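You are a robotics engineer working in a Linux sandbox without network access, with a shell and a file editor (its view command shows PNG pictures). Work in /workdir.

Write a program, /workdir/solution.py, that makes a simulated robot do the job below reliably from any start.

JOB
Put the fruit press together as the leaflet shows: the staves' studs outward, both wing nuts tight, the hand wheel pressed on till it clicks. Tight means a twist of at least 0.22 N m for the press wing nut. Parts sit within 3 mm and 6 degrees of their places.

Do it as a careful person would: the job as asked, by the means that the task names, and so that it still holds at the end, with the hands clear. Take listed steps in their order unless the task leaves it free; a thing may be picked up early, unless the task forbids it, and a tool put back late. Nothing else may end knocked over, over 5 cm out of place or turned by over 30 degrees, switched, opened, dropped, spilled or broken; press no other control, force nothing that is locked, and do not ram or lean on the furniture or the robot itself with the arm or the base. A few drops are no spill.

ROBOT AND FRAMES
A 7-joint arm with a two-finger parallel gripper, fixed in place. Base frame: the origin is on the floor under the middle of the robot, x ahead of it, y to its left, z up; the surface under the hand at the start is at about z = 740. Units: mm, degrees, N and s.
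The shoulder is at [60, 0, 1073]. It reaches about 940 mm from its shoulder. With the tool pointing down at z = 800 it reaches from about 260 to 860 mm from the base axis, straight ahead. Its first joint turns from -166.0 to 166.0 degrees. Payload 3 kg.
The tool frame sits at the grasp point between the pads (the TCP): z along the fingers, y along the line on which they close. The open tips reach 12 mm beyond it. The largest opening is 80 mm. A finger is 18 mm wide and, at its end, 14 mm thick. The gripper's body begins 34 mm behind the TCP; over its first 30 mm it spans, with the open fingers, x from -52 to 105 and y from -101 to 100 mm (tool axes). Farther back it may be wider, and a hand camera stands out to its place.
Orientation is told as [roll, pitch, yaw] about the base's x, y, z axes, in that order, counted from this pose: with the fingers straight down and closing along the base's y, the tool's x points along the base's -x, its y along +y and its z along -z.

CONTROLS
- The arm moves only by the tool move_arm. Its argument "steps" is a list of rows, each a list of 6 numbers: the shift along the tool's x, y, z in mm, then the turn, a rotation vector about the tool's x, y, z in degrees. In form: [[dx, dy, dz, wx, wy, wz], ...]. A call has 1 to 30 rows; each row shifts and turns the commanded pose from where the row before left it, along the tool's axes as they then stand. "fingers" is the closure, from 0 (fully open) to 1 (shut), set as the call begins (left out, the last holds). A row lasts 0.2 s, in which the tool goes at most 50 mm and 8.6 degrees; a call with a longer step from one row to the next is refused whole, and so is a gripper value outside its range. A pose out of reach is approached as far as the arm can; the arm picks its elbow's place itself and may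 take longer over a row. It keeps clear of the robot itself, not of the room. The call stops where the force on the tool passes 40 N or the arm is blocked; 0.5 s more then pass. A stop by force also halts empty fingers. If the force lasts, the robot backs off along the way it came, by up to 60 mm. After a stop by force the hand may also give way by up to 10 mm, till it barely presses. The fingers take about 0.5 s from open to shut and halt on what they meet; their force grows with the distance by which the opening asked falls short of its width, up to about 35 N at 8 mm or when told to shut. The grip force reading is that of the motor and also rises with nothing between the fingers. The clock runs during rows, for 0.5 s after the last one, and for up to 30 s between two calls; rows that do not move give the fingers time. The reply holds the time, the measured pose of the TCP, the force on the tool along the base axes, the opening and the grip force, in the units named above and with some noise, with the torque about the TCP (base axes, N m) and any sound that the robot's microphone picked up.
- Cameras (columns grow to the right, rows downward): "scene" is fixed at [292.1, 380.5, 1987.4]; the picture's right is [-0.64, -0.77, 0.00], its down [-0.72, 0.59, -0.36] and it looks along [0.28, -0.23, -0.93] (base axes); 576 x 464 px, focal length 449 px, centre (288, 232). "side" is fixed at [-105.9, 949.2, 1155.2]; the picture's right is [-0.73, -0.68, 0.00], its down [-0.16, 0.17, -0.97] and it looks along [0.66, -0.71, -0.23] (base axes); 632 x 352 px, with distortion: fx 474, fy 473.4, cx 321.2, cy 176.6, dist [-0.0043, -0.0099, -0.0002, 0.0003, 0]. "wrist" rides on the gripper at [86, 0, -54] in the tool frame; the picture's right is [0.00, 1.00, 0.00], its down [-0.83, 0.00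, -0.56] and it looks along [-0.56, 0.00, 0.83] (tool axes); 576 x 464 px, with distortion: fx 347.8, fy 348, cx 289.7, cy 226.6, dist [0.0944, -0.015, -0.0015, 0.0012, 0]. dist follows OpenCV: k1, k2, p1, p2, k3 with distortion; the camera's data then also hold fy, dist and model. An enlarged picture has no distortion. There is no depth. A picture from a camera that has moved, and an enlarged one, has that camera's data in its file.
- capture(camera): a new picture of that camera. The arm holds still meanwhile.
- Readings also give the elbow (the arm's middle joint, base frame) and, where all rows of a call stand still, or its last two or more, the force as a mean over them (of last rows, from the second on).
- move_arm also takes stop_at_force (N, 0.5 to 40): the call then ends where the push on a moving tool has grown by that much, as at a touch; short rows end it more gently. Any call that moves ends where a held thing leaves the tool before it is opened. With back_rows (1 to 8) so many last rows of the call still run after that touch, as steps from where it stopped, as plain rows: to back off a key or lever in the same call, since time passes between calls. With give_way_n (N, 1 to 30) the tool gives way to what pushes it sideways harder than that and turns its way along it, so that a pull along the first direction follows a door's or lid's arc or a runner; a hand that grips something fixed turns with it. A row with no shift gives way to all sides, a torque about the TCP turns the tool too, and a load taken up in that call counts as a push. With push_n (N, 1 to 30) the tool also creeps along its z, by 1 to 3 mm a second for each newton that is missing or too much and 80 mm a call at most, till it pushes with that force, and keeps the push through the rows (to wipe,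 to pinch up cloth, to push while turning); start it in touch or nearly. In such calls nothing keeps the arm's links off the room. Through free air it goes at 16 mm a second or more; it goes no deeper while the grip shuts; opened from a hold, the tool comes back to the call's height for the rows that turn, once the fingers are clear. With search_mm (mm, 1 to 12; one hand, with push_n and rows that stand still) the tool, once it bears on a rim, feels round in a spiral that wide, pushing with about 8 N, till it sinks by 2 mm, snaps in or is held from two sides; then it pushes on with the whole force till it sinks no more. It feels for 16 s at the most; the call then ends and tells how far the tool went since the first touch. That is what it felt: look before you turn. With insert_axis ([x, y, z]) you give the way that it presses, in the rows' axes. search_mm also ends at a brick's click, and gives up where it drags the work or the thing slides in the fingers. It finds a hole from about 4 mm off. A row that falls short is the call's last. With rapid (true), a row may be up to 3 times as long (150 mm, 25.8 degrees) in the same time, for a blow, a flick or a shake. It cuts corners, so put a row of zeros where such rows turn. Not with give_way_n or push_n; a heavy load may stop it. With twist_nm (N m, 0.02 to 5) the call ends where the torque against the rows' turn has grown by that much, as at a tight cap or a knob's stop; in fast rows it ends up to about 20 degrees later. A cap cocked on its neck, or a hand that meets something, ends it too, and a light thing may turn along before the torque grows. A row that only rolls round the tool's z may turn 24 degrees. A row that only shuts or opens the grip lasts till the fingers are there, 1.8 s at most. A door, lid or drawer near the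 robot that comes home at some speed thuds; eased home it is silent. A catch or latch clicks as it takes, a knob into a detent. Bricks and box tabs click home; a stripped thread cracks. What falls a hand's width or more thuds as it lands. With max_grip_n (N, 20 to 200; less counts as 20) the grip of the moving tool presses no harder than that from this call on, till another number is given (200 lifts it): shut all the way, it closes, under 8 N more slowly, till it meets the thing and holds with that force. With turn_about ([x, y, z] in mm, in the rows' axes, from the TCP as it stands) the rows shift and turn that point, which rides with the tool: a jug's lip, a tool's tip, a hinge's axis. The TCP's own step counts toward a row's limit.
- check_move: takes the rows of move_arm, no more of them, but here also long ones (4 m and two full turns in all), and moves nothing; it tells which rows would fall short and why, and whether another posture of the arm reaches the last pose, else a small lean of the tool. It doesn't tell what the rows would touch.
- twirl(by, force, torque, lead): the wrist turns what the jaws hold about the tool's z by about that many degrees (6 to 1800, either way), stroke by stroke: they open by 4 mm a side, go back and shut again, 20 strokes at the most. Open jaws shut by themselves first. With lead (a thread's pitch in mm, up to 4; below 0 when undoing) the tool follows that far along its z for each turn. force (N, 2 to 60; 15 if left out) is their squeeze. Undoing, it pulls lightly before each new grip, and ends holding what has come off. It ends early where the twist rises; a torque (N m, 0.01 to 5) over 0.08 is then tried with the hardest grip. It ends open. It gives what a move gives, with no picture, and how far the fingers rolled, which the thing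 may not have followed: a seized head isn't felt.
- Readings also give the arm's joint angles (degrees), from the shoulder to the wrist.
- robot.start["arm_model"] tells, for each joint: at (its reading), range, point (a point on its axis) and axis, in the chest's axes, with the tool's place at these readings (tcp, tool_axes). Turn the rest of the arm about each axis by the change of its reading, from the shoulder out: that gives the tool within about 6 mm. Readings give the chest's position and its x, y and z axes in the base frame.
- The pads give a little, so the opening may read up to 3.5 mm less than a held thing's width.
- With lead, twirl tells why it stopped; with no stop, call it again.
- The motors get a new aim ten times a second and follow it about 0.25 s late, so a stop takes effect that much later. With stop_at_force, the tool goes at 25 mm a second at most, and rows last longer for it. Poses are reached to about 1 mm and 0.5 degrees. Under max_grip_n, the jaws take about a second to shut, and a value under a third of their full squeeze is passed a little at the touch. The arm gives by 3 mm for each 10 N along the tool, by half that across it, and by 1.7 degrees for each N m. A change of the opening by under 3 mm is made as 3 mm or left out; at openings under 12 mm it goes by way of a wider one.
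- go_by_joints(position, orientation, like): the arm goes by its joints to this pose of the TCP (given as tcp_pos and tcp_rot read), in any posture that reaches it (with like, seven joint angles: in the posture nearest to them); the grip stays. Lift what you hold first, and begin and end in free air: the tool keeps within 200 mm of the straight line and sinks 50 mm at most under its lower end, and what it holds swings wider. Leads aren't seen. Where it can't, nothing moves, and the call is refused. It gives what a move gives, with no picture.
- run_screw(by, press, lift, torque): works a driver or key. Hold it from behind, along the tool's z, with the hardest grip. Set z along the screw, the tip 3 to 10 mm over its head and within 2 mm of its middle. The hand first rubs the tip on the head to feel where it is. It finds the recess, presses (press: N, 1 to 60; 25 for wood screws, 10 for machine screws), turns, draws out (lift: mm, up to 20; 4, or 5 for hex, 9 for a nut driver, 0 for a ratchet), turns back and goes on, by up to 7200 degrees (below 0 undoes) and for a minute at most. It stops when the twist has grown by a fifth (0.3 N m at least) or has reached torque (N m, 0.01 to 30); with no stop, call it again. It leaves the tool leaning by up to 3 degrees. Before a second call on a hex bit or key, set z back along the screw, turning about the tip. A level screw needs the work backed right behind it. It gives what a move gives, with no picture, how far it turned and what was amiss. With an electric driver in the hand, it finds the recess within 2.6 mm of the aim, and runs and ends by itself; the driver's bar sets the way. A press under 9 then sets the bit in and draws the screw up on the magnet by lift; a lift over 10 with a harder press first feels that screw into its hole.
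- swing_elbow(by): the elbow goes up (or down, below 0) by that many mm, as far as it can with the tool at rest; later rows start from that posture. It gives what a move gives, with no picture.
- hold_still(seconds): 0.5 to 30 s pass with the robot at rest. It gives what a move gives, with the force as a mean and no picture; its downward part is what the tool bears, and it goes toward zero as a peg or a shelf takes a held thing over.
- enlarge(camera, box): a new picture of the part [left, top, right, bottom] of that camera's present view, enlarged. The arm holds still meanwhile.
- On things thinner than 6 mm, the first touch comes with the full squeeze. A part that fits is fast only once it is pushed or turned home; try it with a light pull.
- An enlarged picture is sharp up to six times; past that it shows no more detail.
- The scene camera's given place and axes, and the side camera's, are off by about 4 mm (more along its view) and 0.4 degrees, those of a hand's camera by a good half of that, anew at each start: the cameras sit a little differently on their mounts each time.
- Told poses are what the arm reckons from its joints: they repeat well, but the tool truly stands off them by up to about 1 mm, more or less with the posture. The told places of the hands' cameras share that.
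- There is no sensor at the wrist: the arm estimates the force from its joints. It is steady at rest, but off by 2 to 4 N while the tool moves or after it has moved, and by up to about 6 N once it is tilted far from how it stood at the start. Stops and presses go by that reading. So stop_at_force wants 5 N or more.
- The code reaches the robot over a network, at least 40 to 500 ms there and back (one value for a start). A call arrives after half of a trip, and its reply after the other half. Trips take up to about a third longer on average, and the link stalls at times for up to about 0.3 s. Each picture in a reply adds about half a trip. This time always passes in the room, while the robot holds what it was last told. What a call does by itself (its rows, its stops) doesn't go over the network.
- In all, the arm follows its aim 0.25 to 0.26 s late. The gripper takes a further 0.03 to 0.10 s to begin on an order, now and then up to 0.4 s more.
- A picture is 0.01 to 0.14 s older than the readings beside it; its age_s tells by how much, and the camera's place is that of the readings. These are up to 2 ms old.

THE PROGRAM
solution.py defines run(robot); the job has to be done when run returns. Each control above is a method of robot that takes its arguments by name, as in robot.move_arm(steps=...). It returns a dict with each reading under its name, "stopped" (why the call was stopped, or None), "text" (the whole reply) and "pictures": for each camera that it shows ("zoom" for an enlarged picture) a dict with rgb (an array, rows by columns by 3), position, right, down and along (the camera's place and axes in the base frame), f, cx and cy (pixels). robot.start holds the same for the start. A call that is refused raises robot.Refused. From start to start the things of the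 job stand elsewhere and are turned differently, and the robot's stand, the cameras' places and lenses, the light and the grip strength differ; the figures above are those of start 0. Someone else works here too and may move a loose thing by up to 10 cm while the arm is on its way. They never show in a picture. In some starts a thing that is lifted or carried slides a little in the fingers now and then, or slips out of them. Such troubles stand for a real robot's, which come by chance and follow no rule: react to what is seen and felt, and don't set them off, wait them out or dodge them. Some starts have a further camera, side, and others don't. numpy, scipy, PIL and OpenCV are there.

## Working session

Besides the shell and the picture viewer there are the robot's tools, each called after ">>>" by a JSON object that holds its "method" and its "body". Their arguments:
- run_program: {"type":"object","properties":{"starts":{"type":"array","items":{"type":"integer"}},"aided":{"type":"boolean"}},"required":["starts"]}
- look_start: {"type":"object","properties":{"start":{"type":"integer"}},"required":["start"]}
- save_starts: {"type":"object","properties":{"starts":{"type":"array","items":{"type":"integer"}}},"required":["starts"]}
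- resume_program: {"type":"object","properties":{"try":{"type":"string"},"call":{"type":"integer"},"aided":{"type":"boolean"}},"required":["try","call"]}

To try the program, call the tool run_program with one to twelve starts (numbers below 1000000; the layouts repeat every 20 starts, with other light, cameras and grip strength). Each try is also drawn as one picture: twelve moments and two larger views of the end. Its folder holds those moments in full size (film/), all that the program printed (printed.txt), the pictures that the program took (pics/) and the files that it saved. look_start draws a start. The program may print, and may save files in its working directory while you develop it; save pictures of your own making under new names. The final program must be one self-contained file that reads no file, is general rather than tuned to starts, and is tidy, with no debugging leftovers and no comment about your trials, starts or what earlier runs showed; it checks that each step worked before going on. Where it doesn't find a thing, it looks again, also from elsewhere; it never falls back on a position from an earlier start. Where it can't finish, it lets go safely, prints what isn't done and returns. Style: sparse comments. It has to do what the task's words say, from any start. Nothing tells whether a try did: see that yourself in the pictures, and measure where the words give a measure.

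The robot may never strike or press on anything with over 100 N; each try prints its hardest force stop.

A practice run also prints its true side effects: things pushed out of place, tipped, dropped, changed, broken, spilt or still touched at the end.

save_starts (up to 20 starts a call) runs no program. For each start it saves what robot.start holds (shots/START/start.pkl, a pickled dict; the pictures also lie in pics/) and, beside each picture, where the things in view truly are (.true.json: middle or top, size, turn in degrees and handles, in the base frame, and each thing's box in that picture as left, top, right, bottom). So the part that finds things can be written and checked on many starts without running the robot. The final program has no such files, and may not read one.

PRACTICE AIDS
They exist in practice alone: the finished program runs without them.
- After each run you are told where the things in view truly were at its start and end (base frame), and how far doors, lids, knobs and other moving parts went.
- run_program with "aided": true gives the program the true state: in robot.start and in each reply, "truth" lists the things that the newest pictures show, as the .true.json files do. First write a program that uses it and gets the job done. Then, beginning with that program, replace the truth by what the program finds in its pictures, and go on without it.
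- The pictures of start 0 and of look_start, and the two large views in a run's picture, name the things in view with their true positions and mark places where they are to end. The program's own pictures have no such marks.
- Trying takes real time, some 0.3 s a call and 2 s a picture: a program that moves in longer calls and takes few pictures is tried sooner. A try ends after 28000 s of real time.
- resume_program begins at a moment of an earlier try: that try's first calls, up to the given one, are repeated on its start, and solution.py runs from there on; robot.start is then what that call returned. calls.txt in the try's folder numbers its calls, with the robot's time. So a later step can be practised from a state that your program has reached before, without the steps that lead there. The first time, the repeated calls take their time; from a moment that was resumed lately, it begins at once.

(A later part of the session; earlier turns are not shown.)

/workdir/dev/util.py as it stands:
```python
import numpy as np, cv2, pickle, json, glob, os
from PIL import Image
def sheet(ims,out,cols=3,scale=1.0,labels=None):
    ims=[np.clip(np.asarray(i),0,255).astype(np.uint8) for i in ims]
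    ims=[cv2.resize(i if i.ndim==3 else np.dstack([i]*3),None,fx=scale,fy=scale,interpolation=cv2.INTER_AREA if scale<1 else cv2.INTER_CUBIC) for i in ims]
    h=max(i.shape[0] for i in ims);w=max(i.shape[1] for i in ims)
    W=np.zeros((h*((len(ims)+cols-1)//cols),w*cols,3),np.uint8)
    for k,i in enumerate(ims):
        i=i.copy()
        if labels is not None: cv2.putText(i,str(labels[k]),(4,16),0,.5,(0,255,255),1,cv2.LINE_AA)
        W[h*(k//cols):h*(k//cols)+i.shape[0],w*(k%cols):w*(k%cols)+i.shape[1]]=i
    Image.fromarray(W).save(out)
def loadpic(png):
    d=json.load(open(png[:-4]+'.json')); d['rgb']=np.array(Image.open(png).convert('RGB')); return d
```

>>> {"method": "run_program", "body": {"starts": [0,1,2,3,4,5,6,8,9,10], "aided": true}}

```text
start 0: the program ran to its end; ended at 1119 s after 653 calls; force stops 3, the hardest at 43 N; side effects: none; picture: runs/032_start0/film.png
truly, at the start (base frame, mm): stave ring middle [495.0, -81.0, 751.0], turned 162.0 degrees; basket stave middle [549.0, 504.0, 750.0], turned 173.0 degrees; basket stave middle [685.0, 609.0, 746.0], turned -154.0 degrees; basket stave middle [585.0, 426.0, 770.0], turned 102.0 degrees; basket stave middle [527.0, 342.0, 749.0], turned -59.0 degrees; basket stave middle [679.0, 274.0, 798.0], turned 30.0 degrees; basket stave middle [824.0, 187.0, 750.0], turned -58.0 degrees; basket stave middle [504.0, 122.0, 746.0], turned 173.0 degrees; basket stave middle [428.0, 316.0, 746.0], turned -25.0 degrees; basket hoop middle [774.0, -138.0, 749.0], turned 165.0 degrees; press yoke middle [812.0, 383.0, 789.0], turned -91.0 degrees; post sleeve middle [715.0, 435.0, 810.0], turned -90.0 degrees; post sleeve middle [715.0, 335.0, 810.0], turned -90.0 degrees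; press wing nut middle [572.0, -377.0, 749.0], turned 149.0 degrees; press wing nut middle [537.0, -300.0, 749.0], turned 32.0 degrees; hand wheel middle [805.0, -337.0, 755.0], turned 32.0 degrees
truly, at the end (base frame, mm): stave ring middle [690.0, 100.0, 791.0], turned -136.0 degrees; basket stave middle [666.0, 45.0, 834.0], turned -24.0 degrees; basket stave middle [714.0, 155.0, 834.0], turned 156.0 degrees; basket stave middle [635.0, 123.0, 834.0], turned -113.0 degrees; basket stave middle [712.0, 45.0, 834.0], turned 22.0 degrees; basket stave middle [745.0, 122.0, 834.0], turned 112.0 degrees; basket stave middle [744.0, 77.0, 834.0], turned 67.0 degrees; basket stave middle [668.0, 155.0, 834.0], turned -159.0 degrees; basket stave middle [635.0, 77.0, 834.0], turned -68.0 degrees; basket hoop middle [688.0, 101.0, 871.0], turned -89.0 degrees; press yoke middle [812.0, 383.0, 789.0], turned -91.0 degrees; post sleeve middle [715.0, 435.0, 810.0], turned -90.0 degrees; post sleeve middle [389.0, 371.0, 802.0], turned -51.0 degrees; press wing nut middle [572.0, -377.0, 749.0], turned 149.0 degrees; press wing nut middle [537.0, -300.0, 749.0], turned 32.0 degrees; hand wheel middle [805.0, -337.0, 755.0], turned 32.0 degrees
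Trying again: the arm didn't get there.
Trying again: a part slipped.
Trying again: a part slipped.
Trying again: the stave doesn't go in.
Trying again: the stave doesn't go in.
Stopped because no hoop could be taken. Not done: hoop, sleeve 1, sleeve 2, yoke, wing nut 1, wing nut 2, hand wheel.

start 1: the program ran to its end; ended at 1373 s after 900 calls; force stops 4, the hardest at 42 N; side effects: none; picture: runs/032_start1/film.png
truly, at the start (base frame, mm): stave ring middle [625.0, -227.0, 751.0], turned -90.0 degrees; basket stave middle [606.0, 326.0, 798.0], turned -83.0 degrees; basket stave middle [688.0, 166.0, 755.0], turned 138.0 degrees; basket stave middle [744.0, 395.0, 750.0], turned 73.0 degrees; basket stave middle [407.0, 138.0, 746.0], turned 7.0 degrees; basket stave middle [414.0, 319.0, 746.0], turned -135.0 degrees; basket stave middle [566.0, 472.0, 746.0], turned 49.0 degrees; basket stave middle [586.0, 437.0, 759.0], turned 113.0 degrees; basket stave middle [807.0, 70.0, 746.0], turned -2.0 degrees; basket hoop middle [800.0, -248.0, 749.0], turned 2.0 degrees; press yoke middle [825.0, 270.0, 789.0], turned -90.0 degrees; post sleeve middle [715.0, 335.0, 810.0], turned -90.0 degrees; post sleeve middle [715.0, 235.0, 810.0], turned -90.0 degrees; press wing nut middle [393.0, -150.0, 749.0], turned -168.0 degrees; press wing nut middle [483.0, -408.0, 749.0], turned -115.0 degrees; hand wheel middle [685.0, -434.0, 755.0], turned 9.0 degrees
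truly, at the end (base frame, mm): stave ring middle [690.0, 0.0, 791.0], turned -90.0 degrees; basket stave middle [712.0, -55.0, 834.0], turned 23.0 degrees; basket stave middle [667.0, -55.0, 834.0], turned -22.0 degrees; basket stave middle [635.0, 23.0, 834.0], turned -112.0 degrees; basket stave middle [635.0, -23.0, 834.0], turned -68.0 degrees; basket stave middle [666.0, 56.0, 834.0], turned -158.0 degrees; basket stave middle [713.0, 56.0, 834.0], turned 157.0 degrees; basket stave middle [745.0, -22.0, 834.0], turned 68.0 degrees; basket stave middle [745.0, 23.0, 834.0], turned 112.0 degrees; basket hoop middle [691.0, 1.0, 871.0], turned 90.0 degrees; press yoke middle [691.0, 0.0, 939.0], turned -90.0 degrees; post sleeve middle [690.0, 113.0, 855.0], turned -128.0 degrees; post sleeve middle [689.0, -112.0, 855.0], turned -127.0 degrees; press wing nut middle [690.0, 112.0, 945.0], turned -175.0 degrees; press wing nut middle [690.0, -112.0, 945.0], turned -31.0 degrees; hand wheel middle [379.0, 336.0, 755.0], turned 115.0 degrees
Trying again: a part slipped.
Stopped because the hand wheel doesn't click. Not done: hand wheel.

start 2: the program ran to its end; ended at 1540 s after 937 calls; force stops 1, the hardest at 40 N; side effects: none; picture: runs/032_start2/film.png
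truly, at the start (base frame, mm): stave ring middle [453.0, -140.0, 751.0], turned -15.0 degrees; basket stave middle [564.0, 488.0, 746.0], turned 52.0 degrees; basket stave middle [500.0, 342.0, 746.0], turned 85.0 degrees; basket stave middle [465.0, 223.0, 746.0], turned -92.0 degrees; basket stave middle [546.0, -6.0, 790.0], turned 170.0 degrees; basket stave middle [550.0, 199.0, 754.0], turned -6.0 degrees; basket stave middle [914.0, 124.0, 746.0], turned -154.0 degrees; basket stave middle [699.0, 189.0, 754.0], turned 26.0 degrees; basket stave middle [500.0, 93.0, 746.0], turned -68.0 degrees; basket hoop middle [750.0, -275.0, 749.0], turned -177.0 degrees; press yoke middle [812.0, 270.0, 789.0], turned -87.0 degrees; post sleeve middle [715.0, 335.0, 810.0], turned -90.0 degrees; post sleeve middle [715.0, 235.0, 810.0], turned -90.0 degrees; press wing nut middle [573.0, -360.0, 749.0], turned -138.0 degrees; press wing nut middle [475.0, -326.0, 749.0], turned 115.0 degrees; hand wheel middle [748.0, -464.0, 755.0], turned -1.0 degrees
truly, at the end (base frame, mm): stave ring middle [690.0, 1.0, 791.0], turned 45.0 degrees; basket stave middle [714.0, 56.0, 834.0], turned 158.0 degrees; basket stave middle [635.0, -22.0, 834.0], turned -67.0 degrees; basket stave middle [713.0, -55.0, 834.0], turned 23.0 degrees; basket stave middle [746.0, 24.0, 834.0], turned 113.0 degrees; basket stave middle [635.0, 24.0, 834.0], turned -112.0 degrees; basket stave middle [667.0, -55.0, 834.0], turned -22.0 degrees; basket stave middle [746.0, -22.0, 834.0], turned 68.0 degrees; basket stave middle [668.0, 56.0, 834.0], turned -157.0 degrees; basket hoop middle [690.0, 1.0, 871.0], turned -90.0 degrees; press yoke middle [691.0, 1.0, 939.0], turned -90.0 degrees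; post sleeve middle [690.0, 113.0, 855.0], turned -128.0 degrees; post sleeve middle [689.0, -112.0, 855.0], turned -104.0 degrees; press wing nut middle [690.0, -112.0, 945.0], turned 150.0 degrees; press wing nut middle [690.0, 112.0, 945.0], turned 171.0 degrees; hand wheel middle [691.0, 1.0, 986.0], turned 0.0 degrees
Trying again: a part slipped.
Trying again: a part slipped.
Trying again: a part slipped.
Trying again: a part slipped.
The press is put together.

start 3: the program ran to its end; ended at 1204 s after 856 calls; force stops 0; side effects: none; picture: runs/032_start3/film.png
truly, at the start (base frame, mm): stave ring middle [518.0, -154.0, 751.0], turned -159.0 degrees; basket stave middle [633.0, 531.0, 748.0], turned 106.0 degrees; basket stave middle [506.0, 236.0, 746.0], turned 51.0 degrees; basket stave middle [497.0, 113.0, 746.0], turned 0.0 degrees; basket stave middle [388.0, 236.0, 746.0], turned 65.0 degrees; basket stave middle [366.0, 434.0, 746.0], turned 19.0 degrees; basket stave middle [732.0, 268.0, 754.0], turned 32.0 degrees; basket stave middle [824.0, 155.0, 746.0], turned 26.0 degrees; basket stave middle [523.0, 479.0, 747.0], turned 5.0 degrees; basket hoop middle [779.0, -180.0, 749.0], turned -24.0 degrees; press yoke middle [825.0, 370.0, 789.0], turned -90.0 degrees; post sleeve middle [715.0, 435.0, 810.0], turned -90.0 degrees; post sleeve middle [715.0, 335.0, 810.0], turned -90.0 degrees; press wing nut middle [643.0, -354.0, 749.0], turned -83.0 degrees; press wing nut middle [510.0, -310.0, 749.0], turned 61.0 degrees; hand wheel middle [796.0, -406.0, 755.0], turned 60.0 degrees
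truly, at the end (base frame, mm): stave ring middle [690.0, 100.0, 791.0], turned -89.0 degrees; basket stave middle [635.0, 76.0, 834.0], turned -67.0 degrees; basket stave middle [746.0, 78.0, 834.0], turned 67.0 degrees; basket stave middle [667.0, 155.0, 834.0], turned -157.0 degrees; basket stave middle [668.0, 44.0, 834.0], turned -22.0 degrees; basket stave middle [714.0, 45.0, 834.0], turned 23.0 degrees; basket stave middle [746.0, 123.0, 834.0], turned 113.0 degrees; basket stave middle [713.0, 155.0, 834.0], turned 158.0 degrees; basket stave middle [635.0, 122.0, 834.0], turned -112.0 degrees; basket hoop middle [690.0, 100.0, 871.0], turned -90.0 degrees; press yoke middle [691.0, 100.0, 939.0], turned -90.0 degrees; post sleeve middle [690.0, 211.0, 855.0], turned -75.0 degrees; post sleeve middle [690.0, -13.0, 855.0], turned -156.0 degrees; press wing nut middle [690.0, 212.0, 945.0], turned -1.0 degrees; press wing nut middle [690.0, -12.0, 945.0], turned 157.0 degrees; hand wheel middle [691.0, 100.0, 986.0], turned 90.0 degrees
The press is put together.

start 4: the program ran to its end; ended at 1396 s after 831 calls; force stops 0; side effects: none; picture: runs/032_start4/film.png
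truly, at the start (base frame, mm): stave ring middle [507.0, -191.0, 751.0], turned -62.0 degrees; basket stave middle [722.0, 502.0, 752.0], turned -62.0 degrees; basket stave middle [561.0, 226.0, 750.0], turned 104.0 degrees; basket stave middle [645.0, 538.0, 747.0], turned -45.0 degrees; basket stave middle [806.0, 152.0, 751.0], turned 38.0 degrees; basket stave middle [621.0, 363.0, 798.0], turned 73.0 degrees; basket stave middle [541.0, 154.0, 746.0], turned 139.0 degrees; basket stave middle [487.0, 389.0, 746.0], turned -16.0 degrees; basket stave middle [857.0, 215.0, 746.0], turned 179.0 degrees; basket hoop middle [790.0, -161.0, 749.0], turned 0.0 degrees; press yoke middle [818.0, 424.0, 789.0], turned 89.0 degrees; post sleeve middle [715.0, 435.0, 810.0], turned -90.0 degrees; post sleeve middle [715.0, 335.0, 810.0], turned -90.0 degrees; press wing nut middle [661.0, -239.0, 749.0], turned 53.0 degrees; press wing nut middle [545.0, -42.0, 749.0], turned 51.0 degrees; hand wheel middle [732.0, -395.0, 755.0], turned 75.0 degrees
truly, at the end (base frame, mm): stave ring middle [690.0, 100.0, 791.0], turned 0.0 degrees; basket stave middle [746.0, 123.0, 834.0], turned 112.0 degrees; basket stave middle [636.0, 77.0, 834.0], turned -68.0 degrees; basket stave middle [668.0, 45.0, 834.0], turned -23.0 degrees; basket stave middle [714.0, 45.0, 834.0], turned 22.0 degrees; basket stave middle [713.0, 156.0, 834.0], turned 158.0 degrees; basket stave middle [636.0, 123.0, 834.0], turned -113.0 degrees; basket stave middle [668.0, 155.0, 834.0], turned -158.0 degrees; basket stave middle [746.0, 78.0, 834.0], turned 67.0 degrees; basket hoop middle [692.0, 100.0, 871.0], turned 90.0 degrees; press yoke middle [690.0, 101.0, 939.0], turned 90.0 degrees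; post sleeve middle [690.0, -12.0, 855.0], turned -128.0 degrees; post sleeve middle [690.0, 212.0, 855.0], turned -118.0 degrees; press wing nut middle [690.0, 212.0, 945.0], turned 6.0 degrees; press wing nut middle [690.0, -12.0, 945.0], turned -20.0 degrees; hand wheel middle [690.0, 101.0, 986.0], turned 90.0 degrees
The press is put together.

start 5: the program ran to its end; ended at 1624 s after 886 calls; force stops 1, the hardest at 40 N; side effects: none; picture: runs/032_start5/film.png
truly, at the start (base frame, mm): stave ring middle [396.0, -82.0, 751.0], turned 81.0 degrees; basket stave middle [733.0, 363.0, 748.0], turned 10.0 degrees; basket stave middle [425.0, 120.0, 746.0], turned 59.0 degrees; basket stave middle [854.0, 91.0, 746.0], turned 14.0 degrees; basket stave middle [555.0, 194.0, 747.0], turned -7.0 degrees; basket stave middle [507.0, 472.0, 756.0], turned 118.0 degrees; basket stave middle [628.0, 211.0, 761.0], turned 175.0 degrees; basket stave middle [706.0, 523.0, 750.0], turned 163.0 degrees; basket stave middle [542.0, 544.0, 749.0], turned 158.0 degrees; basket hoop middle [778.0, -134.0, 749.0], turned -90.0 degrees; press yoke middle [825.0, 370.0, 789.0], turned -90.0 degrees; post sleeve middle [690.0, 461.0, 810.0], turned -92.0 degrees; post sleeve middle [687.0, 361.0, 810.0], turned -92.0 degrees; press wing nut middle [535.0, -301.0, 749.0], turned -73.0 degrees; press wing nut middle [535.0, 20.0, 749.0], turned 54.0 degrees; hand wheel middle [754.0, -412.0, 755.0], turned 168.0 degrees
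truly, at the end (base frame, mm): stave ring middle [690.0, 100.0, 791.0], turned 90.0 degrees; basket stave middle [745.0, 123.0, 834.0], turned 112.0 degrees; basket stave middle [667.0, 44.0, 834.0], turned -23.0 degrees; basket stave middle [745.0, 77.0, 834.0], turned 67.0 degrees; basket stave middle [713.0, 45.0, 834.0], turned 22.0 degrees; basket stave middle [713.0, 155.0, 834.0], turned 157.0 degrees; basket stave middle [635.0, 77.0, 834.0], turned -68.0 degrees; basket stave middle [635.0, 123.0, 834.0], turned -113.0 degrees; basket stave middle [667.0, 155.0, 834.0], turned -158.0 degrees; basket hoop middle [690.0, 100.0, 871.0], turned -89.0 degrees; press yoke middle [690.0, 100.0, 940.0], turned -90.0 degrees; post sleeve middle [690.0, -13.0, 855.0], turned 157.0 degrees; post sleeve middle [690.0, 212.0, 855.0], turned -98.0 degrees; press wing nut middle [690.0, -12.0, 945.0], turned 158.0 degrees; press wing nut middle [574.0, -62.0, 749.0], turned 84.0 degrees; hand wheel middle [754.0, -412.0, 755.0], turned 168.0 degrees
Stopped because no wing nut could be taken. Not done: wing nut 2, hand wheel.

start 6: the program ran to its end; ended at 458 s after 215 calls; force stops 0; side effects: none; picture: runs/032_start6/film.png
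truly, at the start (base frame, mm): stave ring middle [439.0, 84.0, 751.0], turned -142.0 degrees; basket stave middle [545.0, 486.0, 752.0], turned -21.0 degrees; basket stave middle [611.0, 302.0, 798.0], turned -65.0 degrees; basket stave middle [821.0, 176.0, 746.0], turned -168.0 degrees; basket stave middle [487.0, 275.0, 746.0], turned -109.0 degrees; basket stave middle [711.0, 479.0, 754.0], turned 135.0 degrees; basket stave middle [887.0, 114.0, 746.0], turned -14.0 degrees; basket stave middle [810.0, 101.0, 751.0], turned -138.0 degrees; basket stave middle [731.0, 283.0, 750.0], turned 129.0 degrees; basket hoop middle [726.0, -136.0, 749.0], turned -83.0 degrees; press yoke middle [825.0, 370.0, 789.0], turned -90.0 degrees; post sleeve middle [715.0, 435.0, 810.0], turned -90.0 degrees; post sleeve middle [715.0, 335.0, 810.0], turned -90.0 degrees; press wing nut middle [442.0, -178.0, 749.0], turned 2.0 degrees; press wing nut middle [573.0, -141.0, 749.0], turned -88.0 degrees; hand wheel middle [722.0, -317.0, 755.0], turned 124.0 degrees
truly, at the end (base frame, mm): stave ring middle [689.0, 100.0, 791.0], turned -135.0 degrees; basket stave middle [545.0, 485.0, 752.0], turned -21.0 degrees; basket stave middle [745.0, 124.0, 834.0], turned 112.0 degrees; basket stave middle [406.0, 574.0, 746.0], turned -137.0 degrees; basket stave middle [487.0, 275.0, 746.0], turned -109.0 degrees; basket stave middle [440.0, 117.0, 746.0], turned 180.0 degrees; basket stave middle [568.0, -480.0, 746.0], turned -90.0 degrees; basket stave middle [390.0, -481.0, 746.0], turned 135.0 degrees; basket stave middle [732.0, 283.0, 750.0], turned 129.0 degrees; basket hoop middle [726.0, -136.0, 749.0], turned -83.0 degrees; press yoke middle [825.0, 370.0, 789.0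], turned -90.0 degrees; post sleeve middle [363.0, 443.0, 802.0], turned -46.0 degrees; post sleeve middle [438.0, -331.0, 802.0], turned -98.0 degrees; press wing nut middle [442.0, -178.0, 749.0], turned 2.0 degrees; press wing nut middle [573.0, -141.0, 749.0], turned -88.0 degrees; hand wheel middle [722.0, -317.0, 755.0], turned 124.0 degrees
Trying again: a part slipped.
Trying again: there is no free way.
Trying again: there is no free way.
Trying again: there is no free way.
Trying again: there is no free way.
Trying again: there is no free way.
Trying again: there is no free way.
Trying again: there is no free way.
Trying again: there is no free way.
Trying again: there is no free way.
Trying again: there is no free way.
Trying again: there is no free way.
Trying again: there is no free way.
Stopped because the stave doesn't stay in its place. Not done: stave 2, stave 3, stave 4, stave 5, stave 6, stave 7, stave 8, hoop, sleeve 1, sleeve 2, yoke, wing nut 1, wing nut 2, hand wheel.

start 8: the program ran to its end; ended at 1468 s after 874 calls; force stops 0; side effects: none; picture: runs/032_start8/film.png
truly, at the start (base frame, mm): stave ring middle [557.0, -235.0, 751.0], turned 60.0 degrees; basket stave middle [462.0, 253.0, 749.0], turned -63.0 degrees; basket stave middle [771.0, 209.0, 746.0], turned -175.0 degrees; basket stave middle [528.0, 107.0, 746.0], turned -29.0 degrees; basket stave middle [602.0, 278.0, 775.0], turned -104.0 degrees; basket stave middle [742.0, 373.0, 759.0], turned -25.0 degrees; basket stave middle [726.0, 388.0, 747.0], turned -97.0 degrees; basket stave middle [839.0, 225.0, 746.0], turned 91.0 degrees; basket stave middle [586.0, 356.0, 798.0], turned 78.0 degrees; basket hoop middle [782.0, -244.0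, 749.0], turned 97.0 degrees; press yoke middle [956.0, 121.0, 789.0], turned -173.0 degrees; post sleeve middle [667.0, 360.0, 810.0], turned -94.0 degrees; post sleeve middle [660.0, 260.0, 810.0], turned -94.0 degrees; press wing nut middle [825.0, -399.0, 749.0], turned -69.0 degrees; press wing nut middle [752.0, -373.0, 749.0], turned 67.0 degrees; hand wheel middle [571.0, -412.0, 755.0], turned -120.0 degrees
truly, at the end (base frame, mm): stave ring middle [690.0, 0.0, 791.0], turned 89.0 degrees; basket stave middle [745.0, -23.0, 834.0], turned 67.0 degrees; basket stave middle [667.0, -55.0, 834.0], turned -23.0 degrees; basket stave middle [714.0, 55.0, 834.0], turned 157.0 degrees; basket stave middle [668.0, 56.0, 834.0], turned -158.0 degrees; basket stave middle [636.0, 24.0, 834.0], turned -113.0 degrees; basket stave middle [635.0, -22.0, 834.0], turned -68.0 degrees; basket stave middle [713.0, -55.0, 834.0], turned 22.0 degrees; basket stave middle [746.0, 22.0, 834.0], turned 112.0 degrees; basket hoop middle [691.0, 1.0, 871.0], turned 90.0 degrees; press yoke middle [690.0, 0.0, 940.0], turned -90.0 degrees; post sleeve middle [691.0, 112.0, 855.0], turned -112.0 degrees; post sleeve middle [690.0, -113.0, 855.0], turned -101.0 degrees; press wing nut middle [690.0, -112.0, 945.0], turned 150.0 degrees; press wing nut middle [508.0, -295.0, 749.0], turned 30.0 degrees; hand wheel middle [571.0, -412.0, 755.0], turned -120.0 degrees
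Trying again: the yoke doesn't go in.
Stopped because no wing nut could be taken. Not done: wing nut 2, hand wheel.

start 9: the program ran to its end; ended at 1537 s after 914 calls; force stops 0; side effects: none; picture: runs/032_start9/film.png
truly, at the start (base frame, mm): stave ring middle [506.0, 92.0, 751.0], turned 95.0 degrees; basket stave middle [552.0, 469.0, 755.0], turned -4.0 degrees; basket stave middle [727.0, 309.0, 748.0], turned 96.0 degrees; basket stave middle [449.0, 234.0, 746.0], turned 180.0 degrees; basket stave middle [552.0, 412.0, 765.0], turned -19.0 degrees; basket stave middle [385.0, 466.0, 746.0], turned -28.0 degrees; basket stave middle [534.0, 305.0, 747.0], turned 50.0 degrees; basket stave middle [688.0, 609.0, 746.0], turned -73.0 degrees; basket stave middle [874.0, 222.0, 746.0], turned 102.0 degrees; basket hoop middle [780.0, -122.0, 749.0], turned -1.0 degrees; press yoke middle [825.0, 420.0, 789.0], turned -90.0 degrees; post sleeve middle [715.0, 485.0, 810.0], turned -90.0 degrees; post sleeve middle [715.0, 385.0, 810.0], turned -90.0 degrees; press wing nut middle [627.0, -223.0, 749.0], turned 179.0 degrees; press wing nut middle [644.0, -294.0, 749.0], turned -52.0 degrees; hand wheel middle [590.0, -77.0, 755.0], turned -134.0 degrees
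truly, at the end (base frame, mm): stave ring middle [690.0, 150.0, 791.0], turned 45.0 degrees; basket stave middle [635.0, 127.0, 834.0], turned -69.0 degrees; basket stave middle [746.0, 173.0, 834.0], turned 112.0 degrees; basket stave middle [714.0, 204.0, 834.0], turned 157.0 degrees; basket stave middle [668.0, 205.0, 834.0], turned -158.0 degrees; basket stave middle [713.0, 94.0, 834.0], turned 21.0 degrees; basket stave middle [636.0, 173.0, 834.0], turned -113.0 degrees; basket stave middle [667.0, 94.0, 834.0], turned -23.0 degrees; basket stave middle [746.0, 127.0, 834.0], turned 67.0 degrees; basket hoop middle [691.0, 148.0, 871.0], turned 91.0 degrees; press yoke middle [690.0, 150.0, 939.0], turned 90.0 degrees; post sleeve middle [690.0, 262.0, 855.0], turned -128.0 degrees; post sleeve middle [690.0, 38.0, 855.0], turned -127.0 degrees; press wing nut middle [690.0, 38.0, 945.0], turned 179.0 degrees; press wing nut middle [690.0, 262.0, 945.0], turned -162.0 degrees; hand wheel middle [690.0, 150.0, 986.0], turned -90.0 degrees
The press is put together.

start 10: the program ran to its end; ended at 1361 s after 879 calls; force stops 0; side effects: none; picture: runs/032_start10/film.png
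truly, at the start (base frame, mm): stave ring middle [625.0, -71.0, 751.0], turned -3.0 degrees; basket stave middle [534.0, 391.0, 752.0], turned 161.0 degrees; basket stave middle [706.0, 371.0, 753.0], turned -48.0 degrees; basket stave middle [477.0, 235.0, 746.0], turned 95.0 degrees; basket stave middle [585.0, 695.0, 746.0], turned -135.0 degrees; basket stave middle [432.0, 568.0, 746.0], turned 167.0 degrees; basket stave middle [674.0, 653.0, 790.0], turned -141.0 degrees; basket stave middle [424.0, 325.0, 746.0], turned 174.0 degrees; basket stave middle [456.0, 159.0, 746.0], turned -93.0 degrees; basket hoop middle [837.0, -92.0, 749.0], turned 0.0 degrees; press yoke middle [825.0, 497.0, 789.0], turned -90.0 degrees; post sleeve middle [715.0, 535.0, 810.0], turned -90.0 degrees; post sleeve middle [715.0, 435.0, 810.0], turned -90.0 degrees; press wing nut middle [438.0, -13.0, 749.0], turned 53.0 degrees; press wing nut middle [399.0, 92.0, 749.0], turned 31.0 degrees; hand wheel middle [768.0, -283.0, 755.0], turned 136.0 degrees
truly, at the end (base frame, mm): stave ring middle [690.0, 200.0, 791.0], turned 0.0 degrees; basket stave middle [635.0, 223.0, 834.0], turned -112.0 degrees; basket stave middle [635.0, 177.0, 834.0], turned -67.0 degrees; basket stave middle [713.0, 145.0, 834.0], turned 23.0 degrees; basket stave middle [746.0, 223.0, 834.0], turned 113.0 degrees; basket stave middle [668.0, 255.0, 834.0], turned -157.0 degrees; basket stave middle [746.0, 178.0, 834.0], turned 67.0 degrees; basket stave middle [714.0, 256.0, 834.0], turned 158.0 degrees; basket stave middle [668.0, 145.0, 834.0], turned -22.0 degrees; basket hoop middle [690.0, 202.0, 871.0], turned 89.0 degrees; press yoke middle [690.0, 200.0, 939.0], turned -90.0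 degrees; post sleeve middle [689.0, 312.0, 855.0], turned -37.0 degrees; post sleeve middle [690.0, 89.0, 855.0], turned -111.0 degrees; press wing nut middle [690.0, 88.0, 945.0], turned 168.0 degrees; press wing nut middle [690.0, 312.0, 945.0], turned -175.0 degrees; hand wheel middle [690.0, 200.0, 986.0], turned -180.0 degrees
The press is put together.
```

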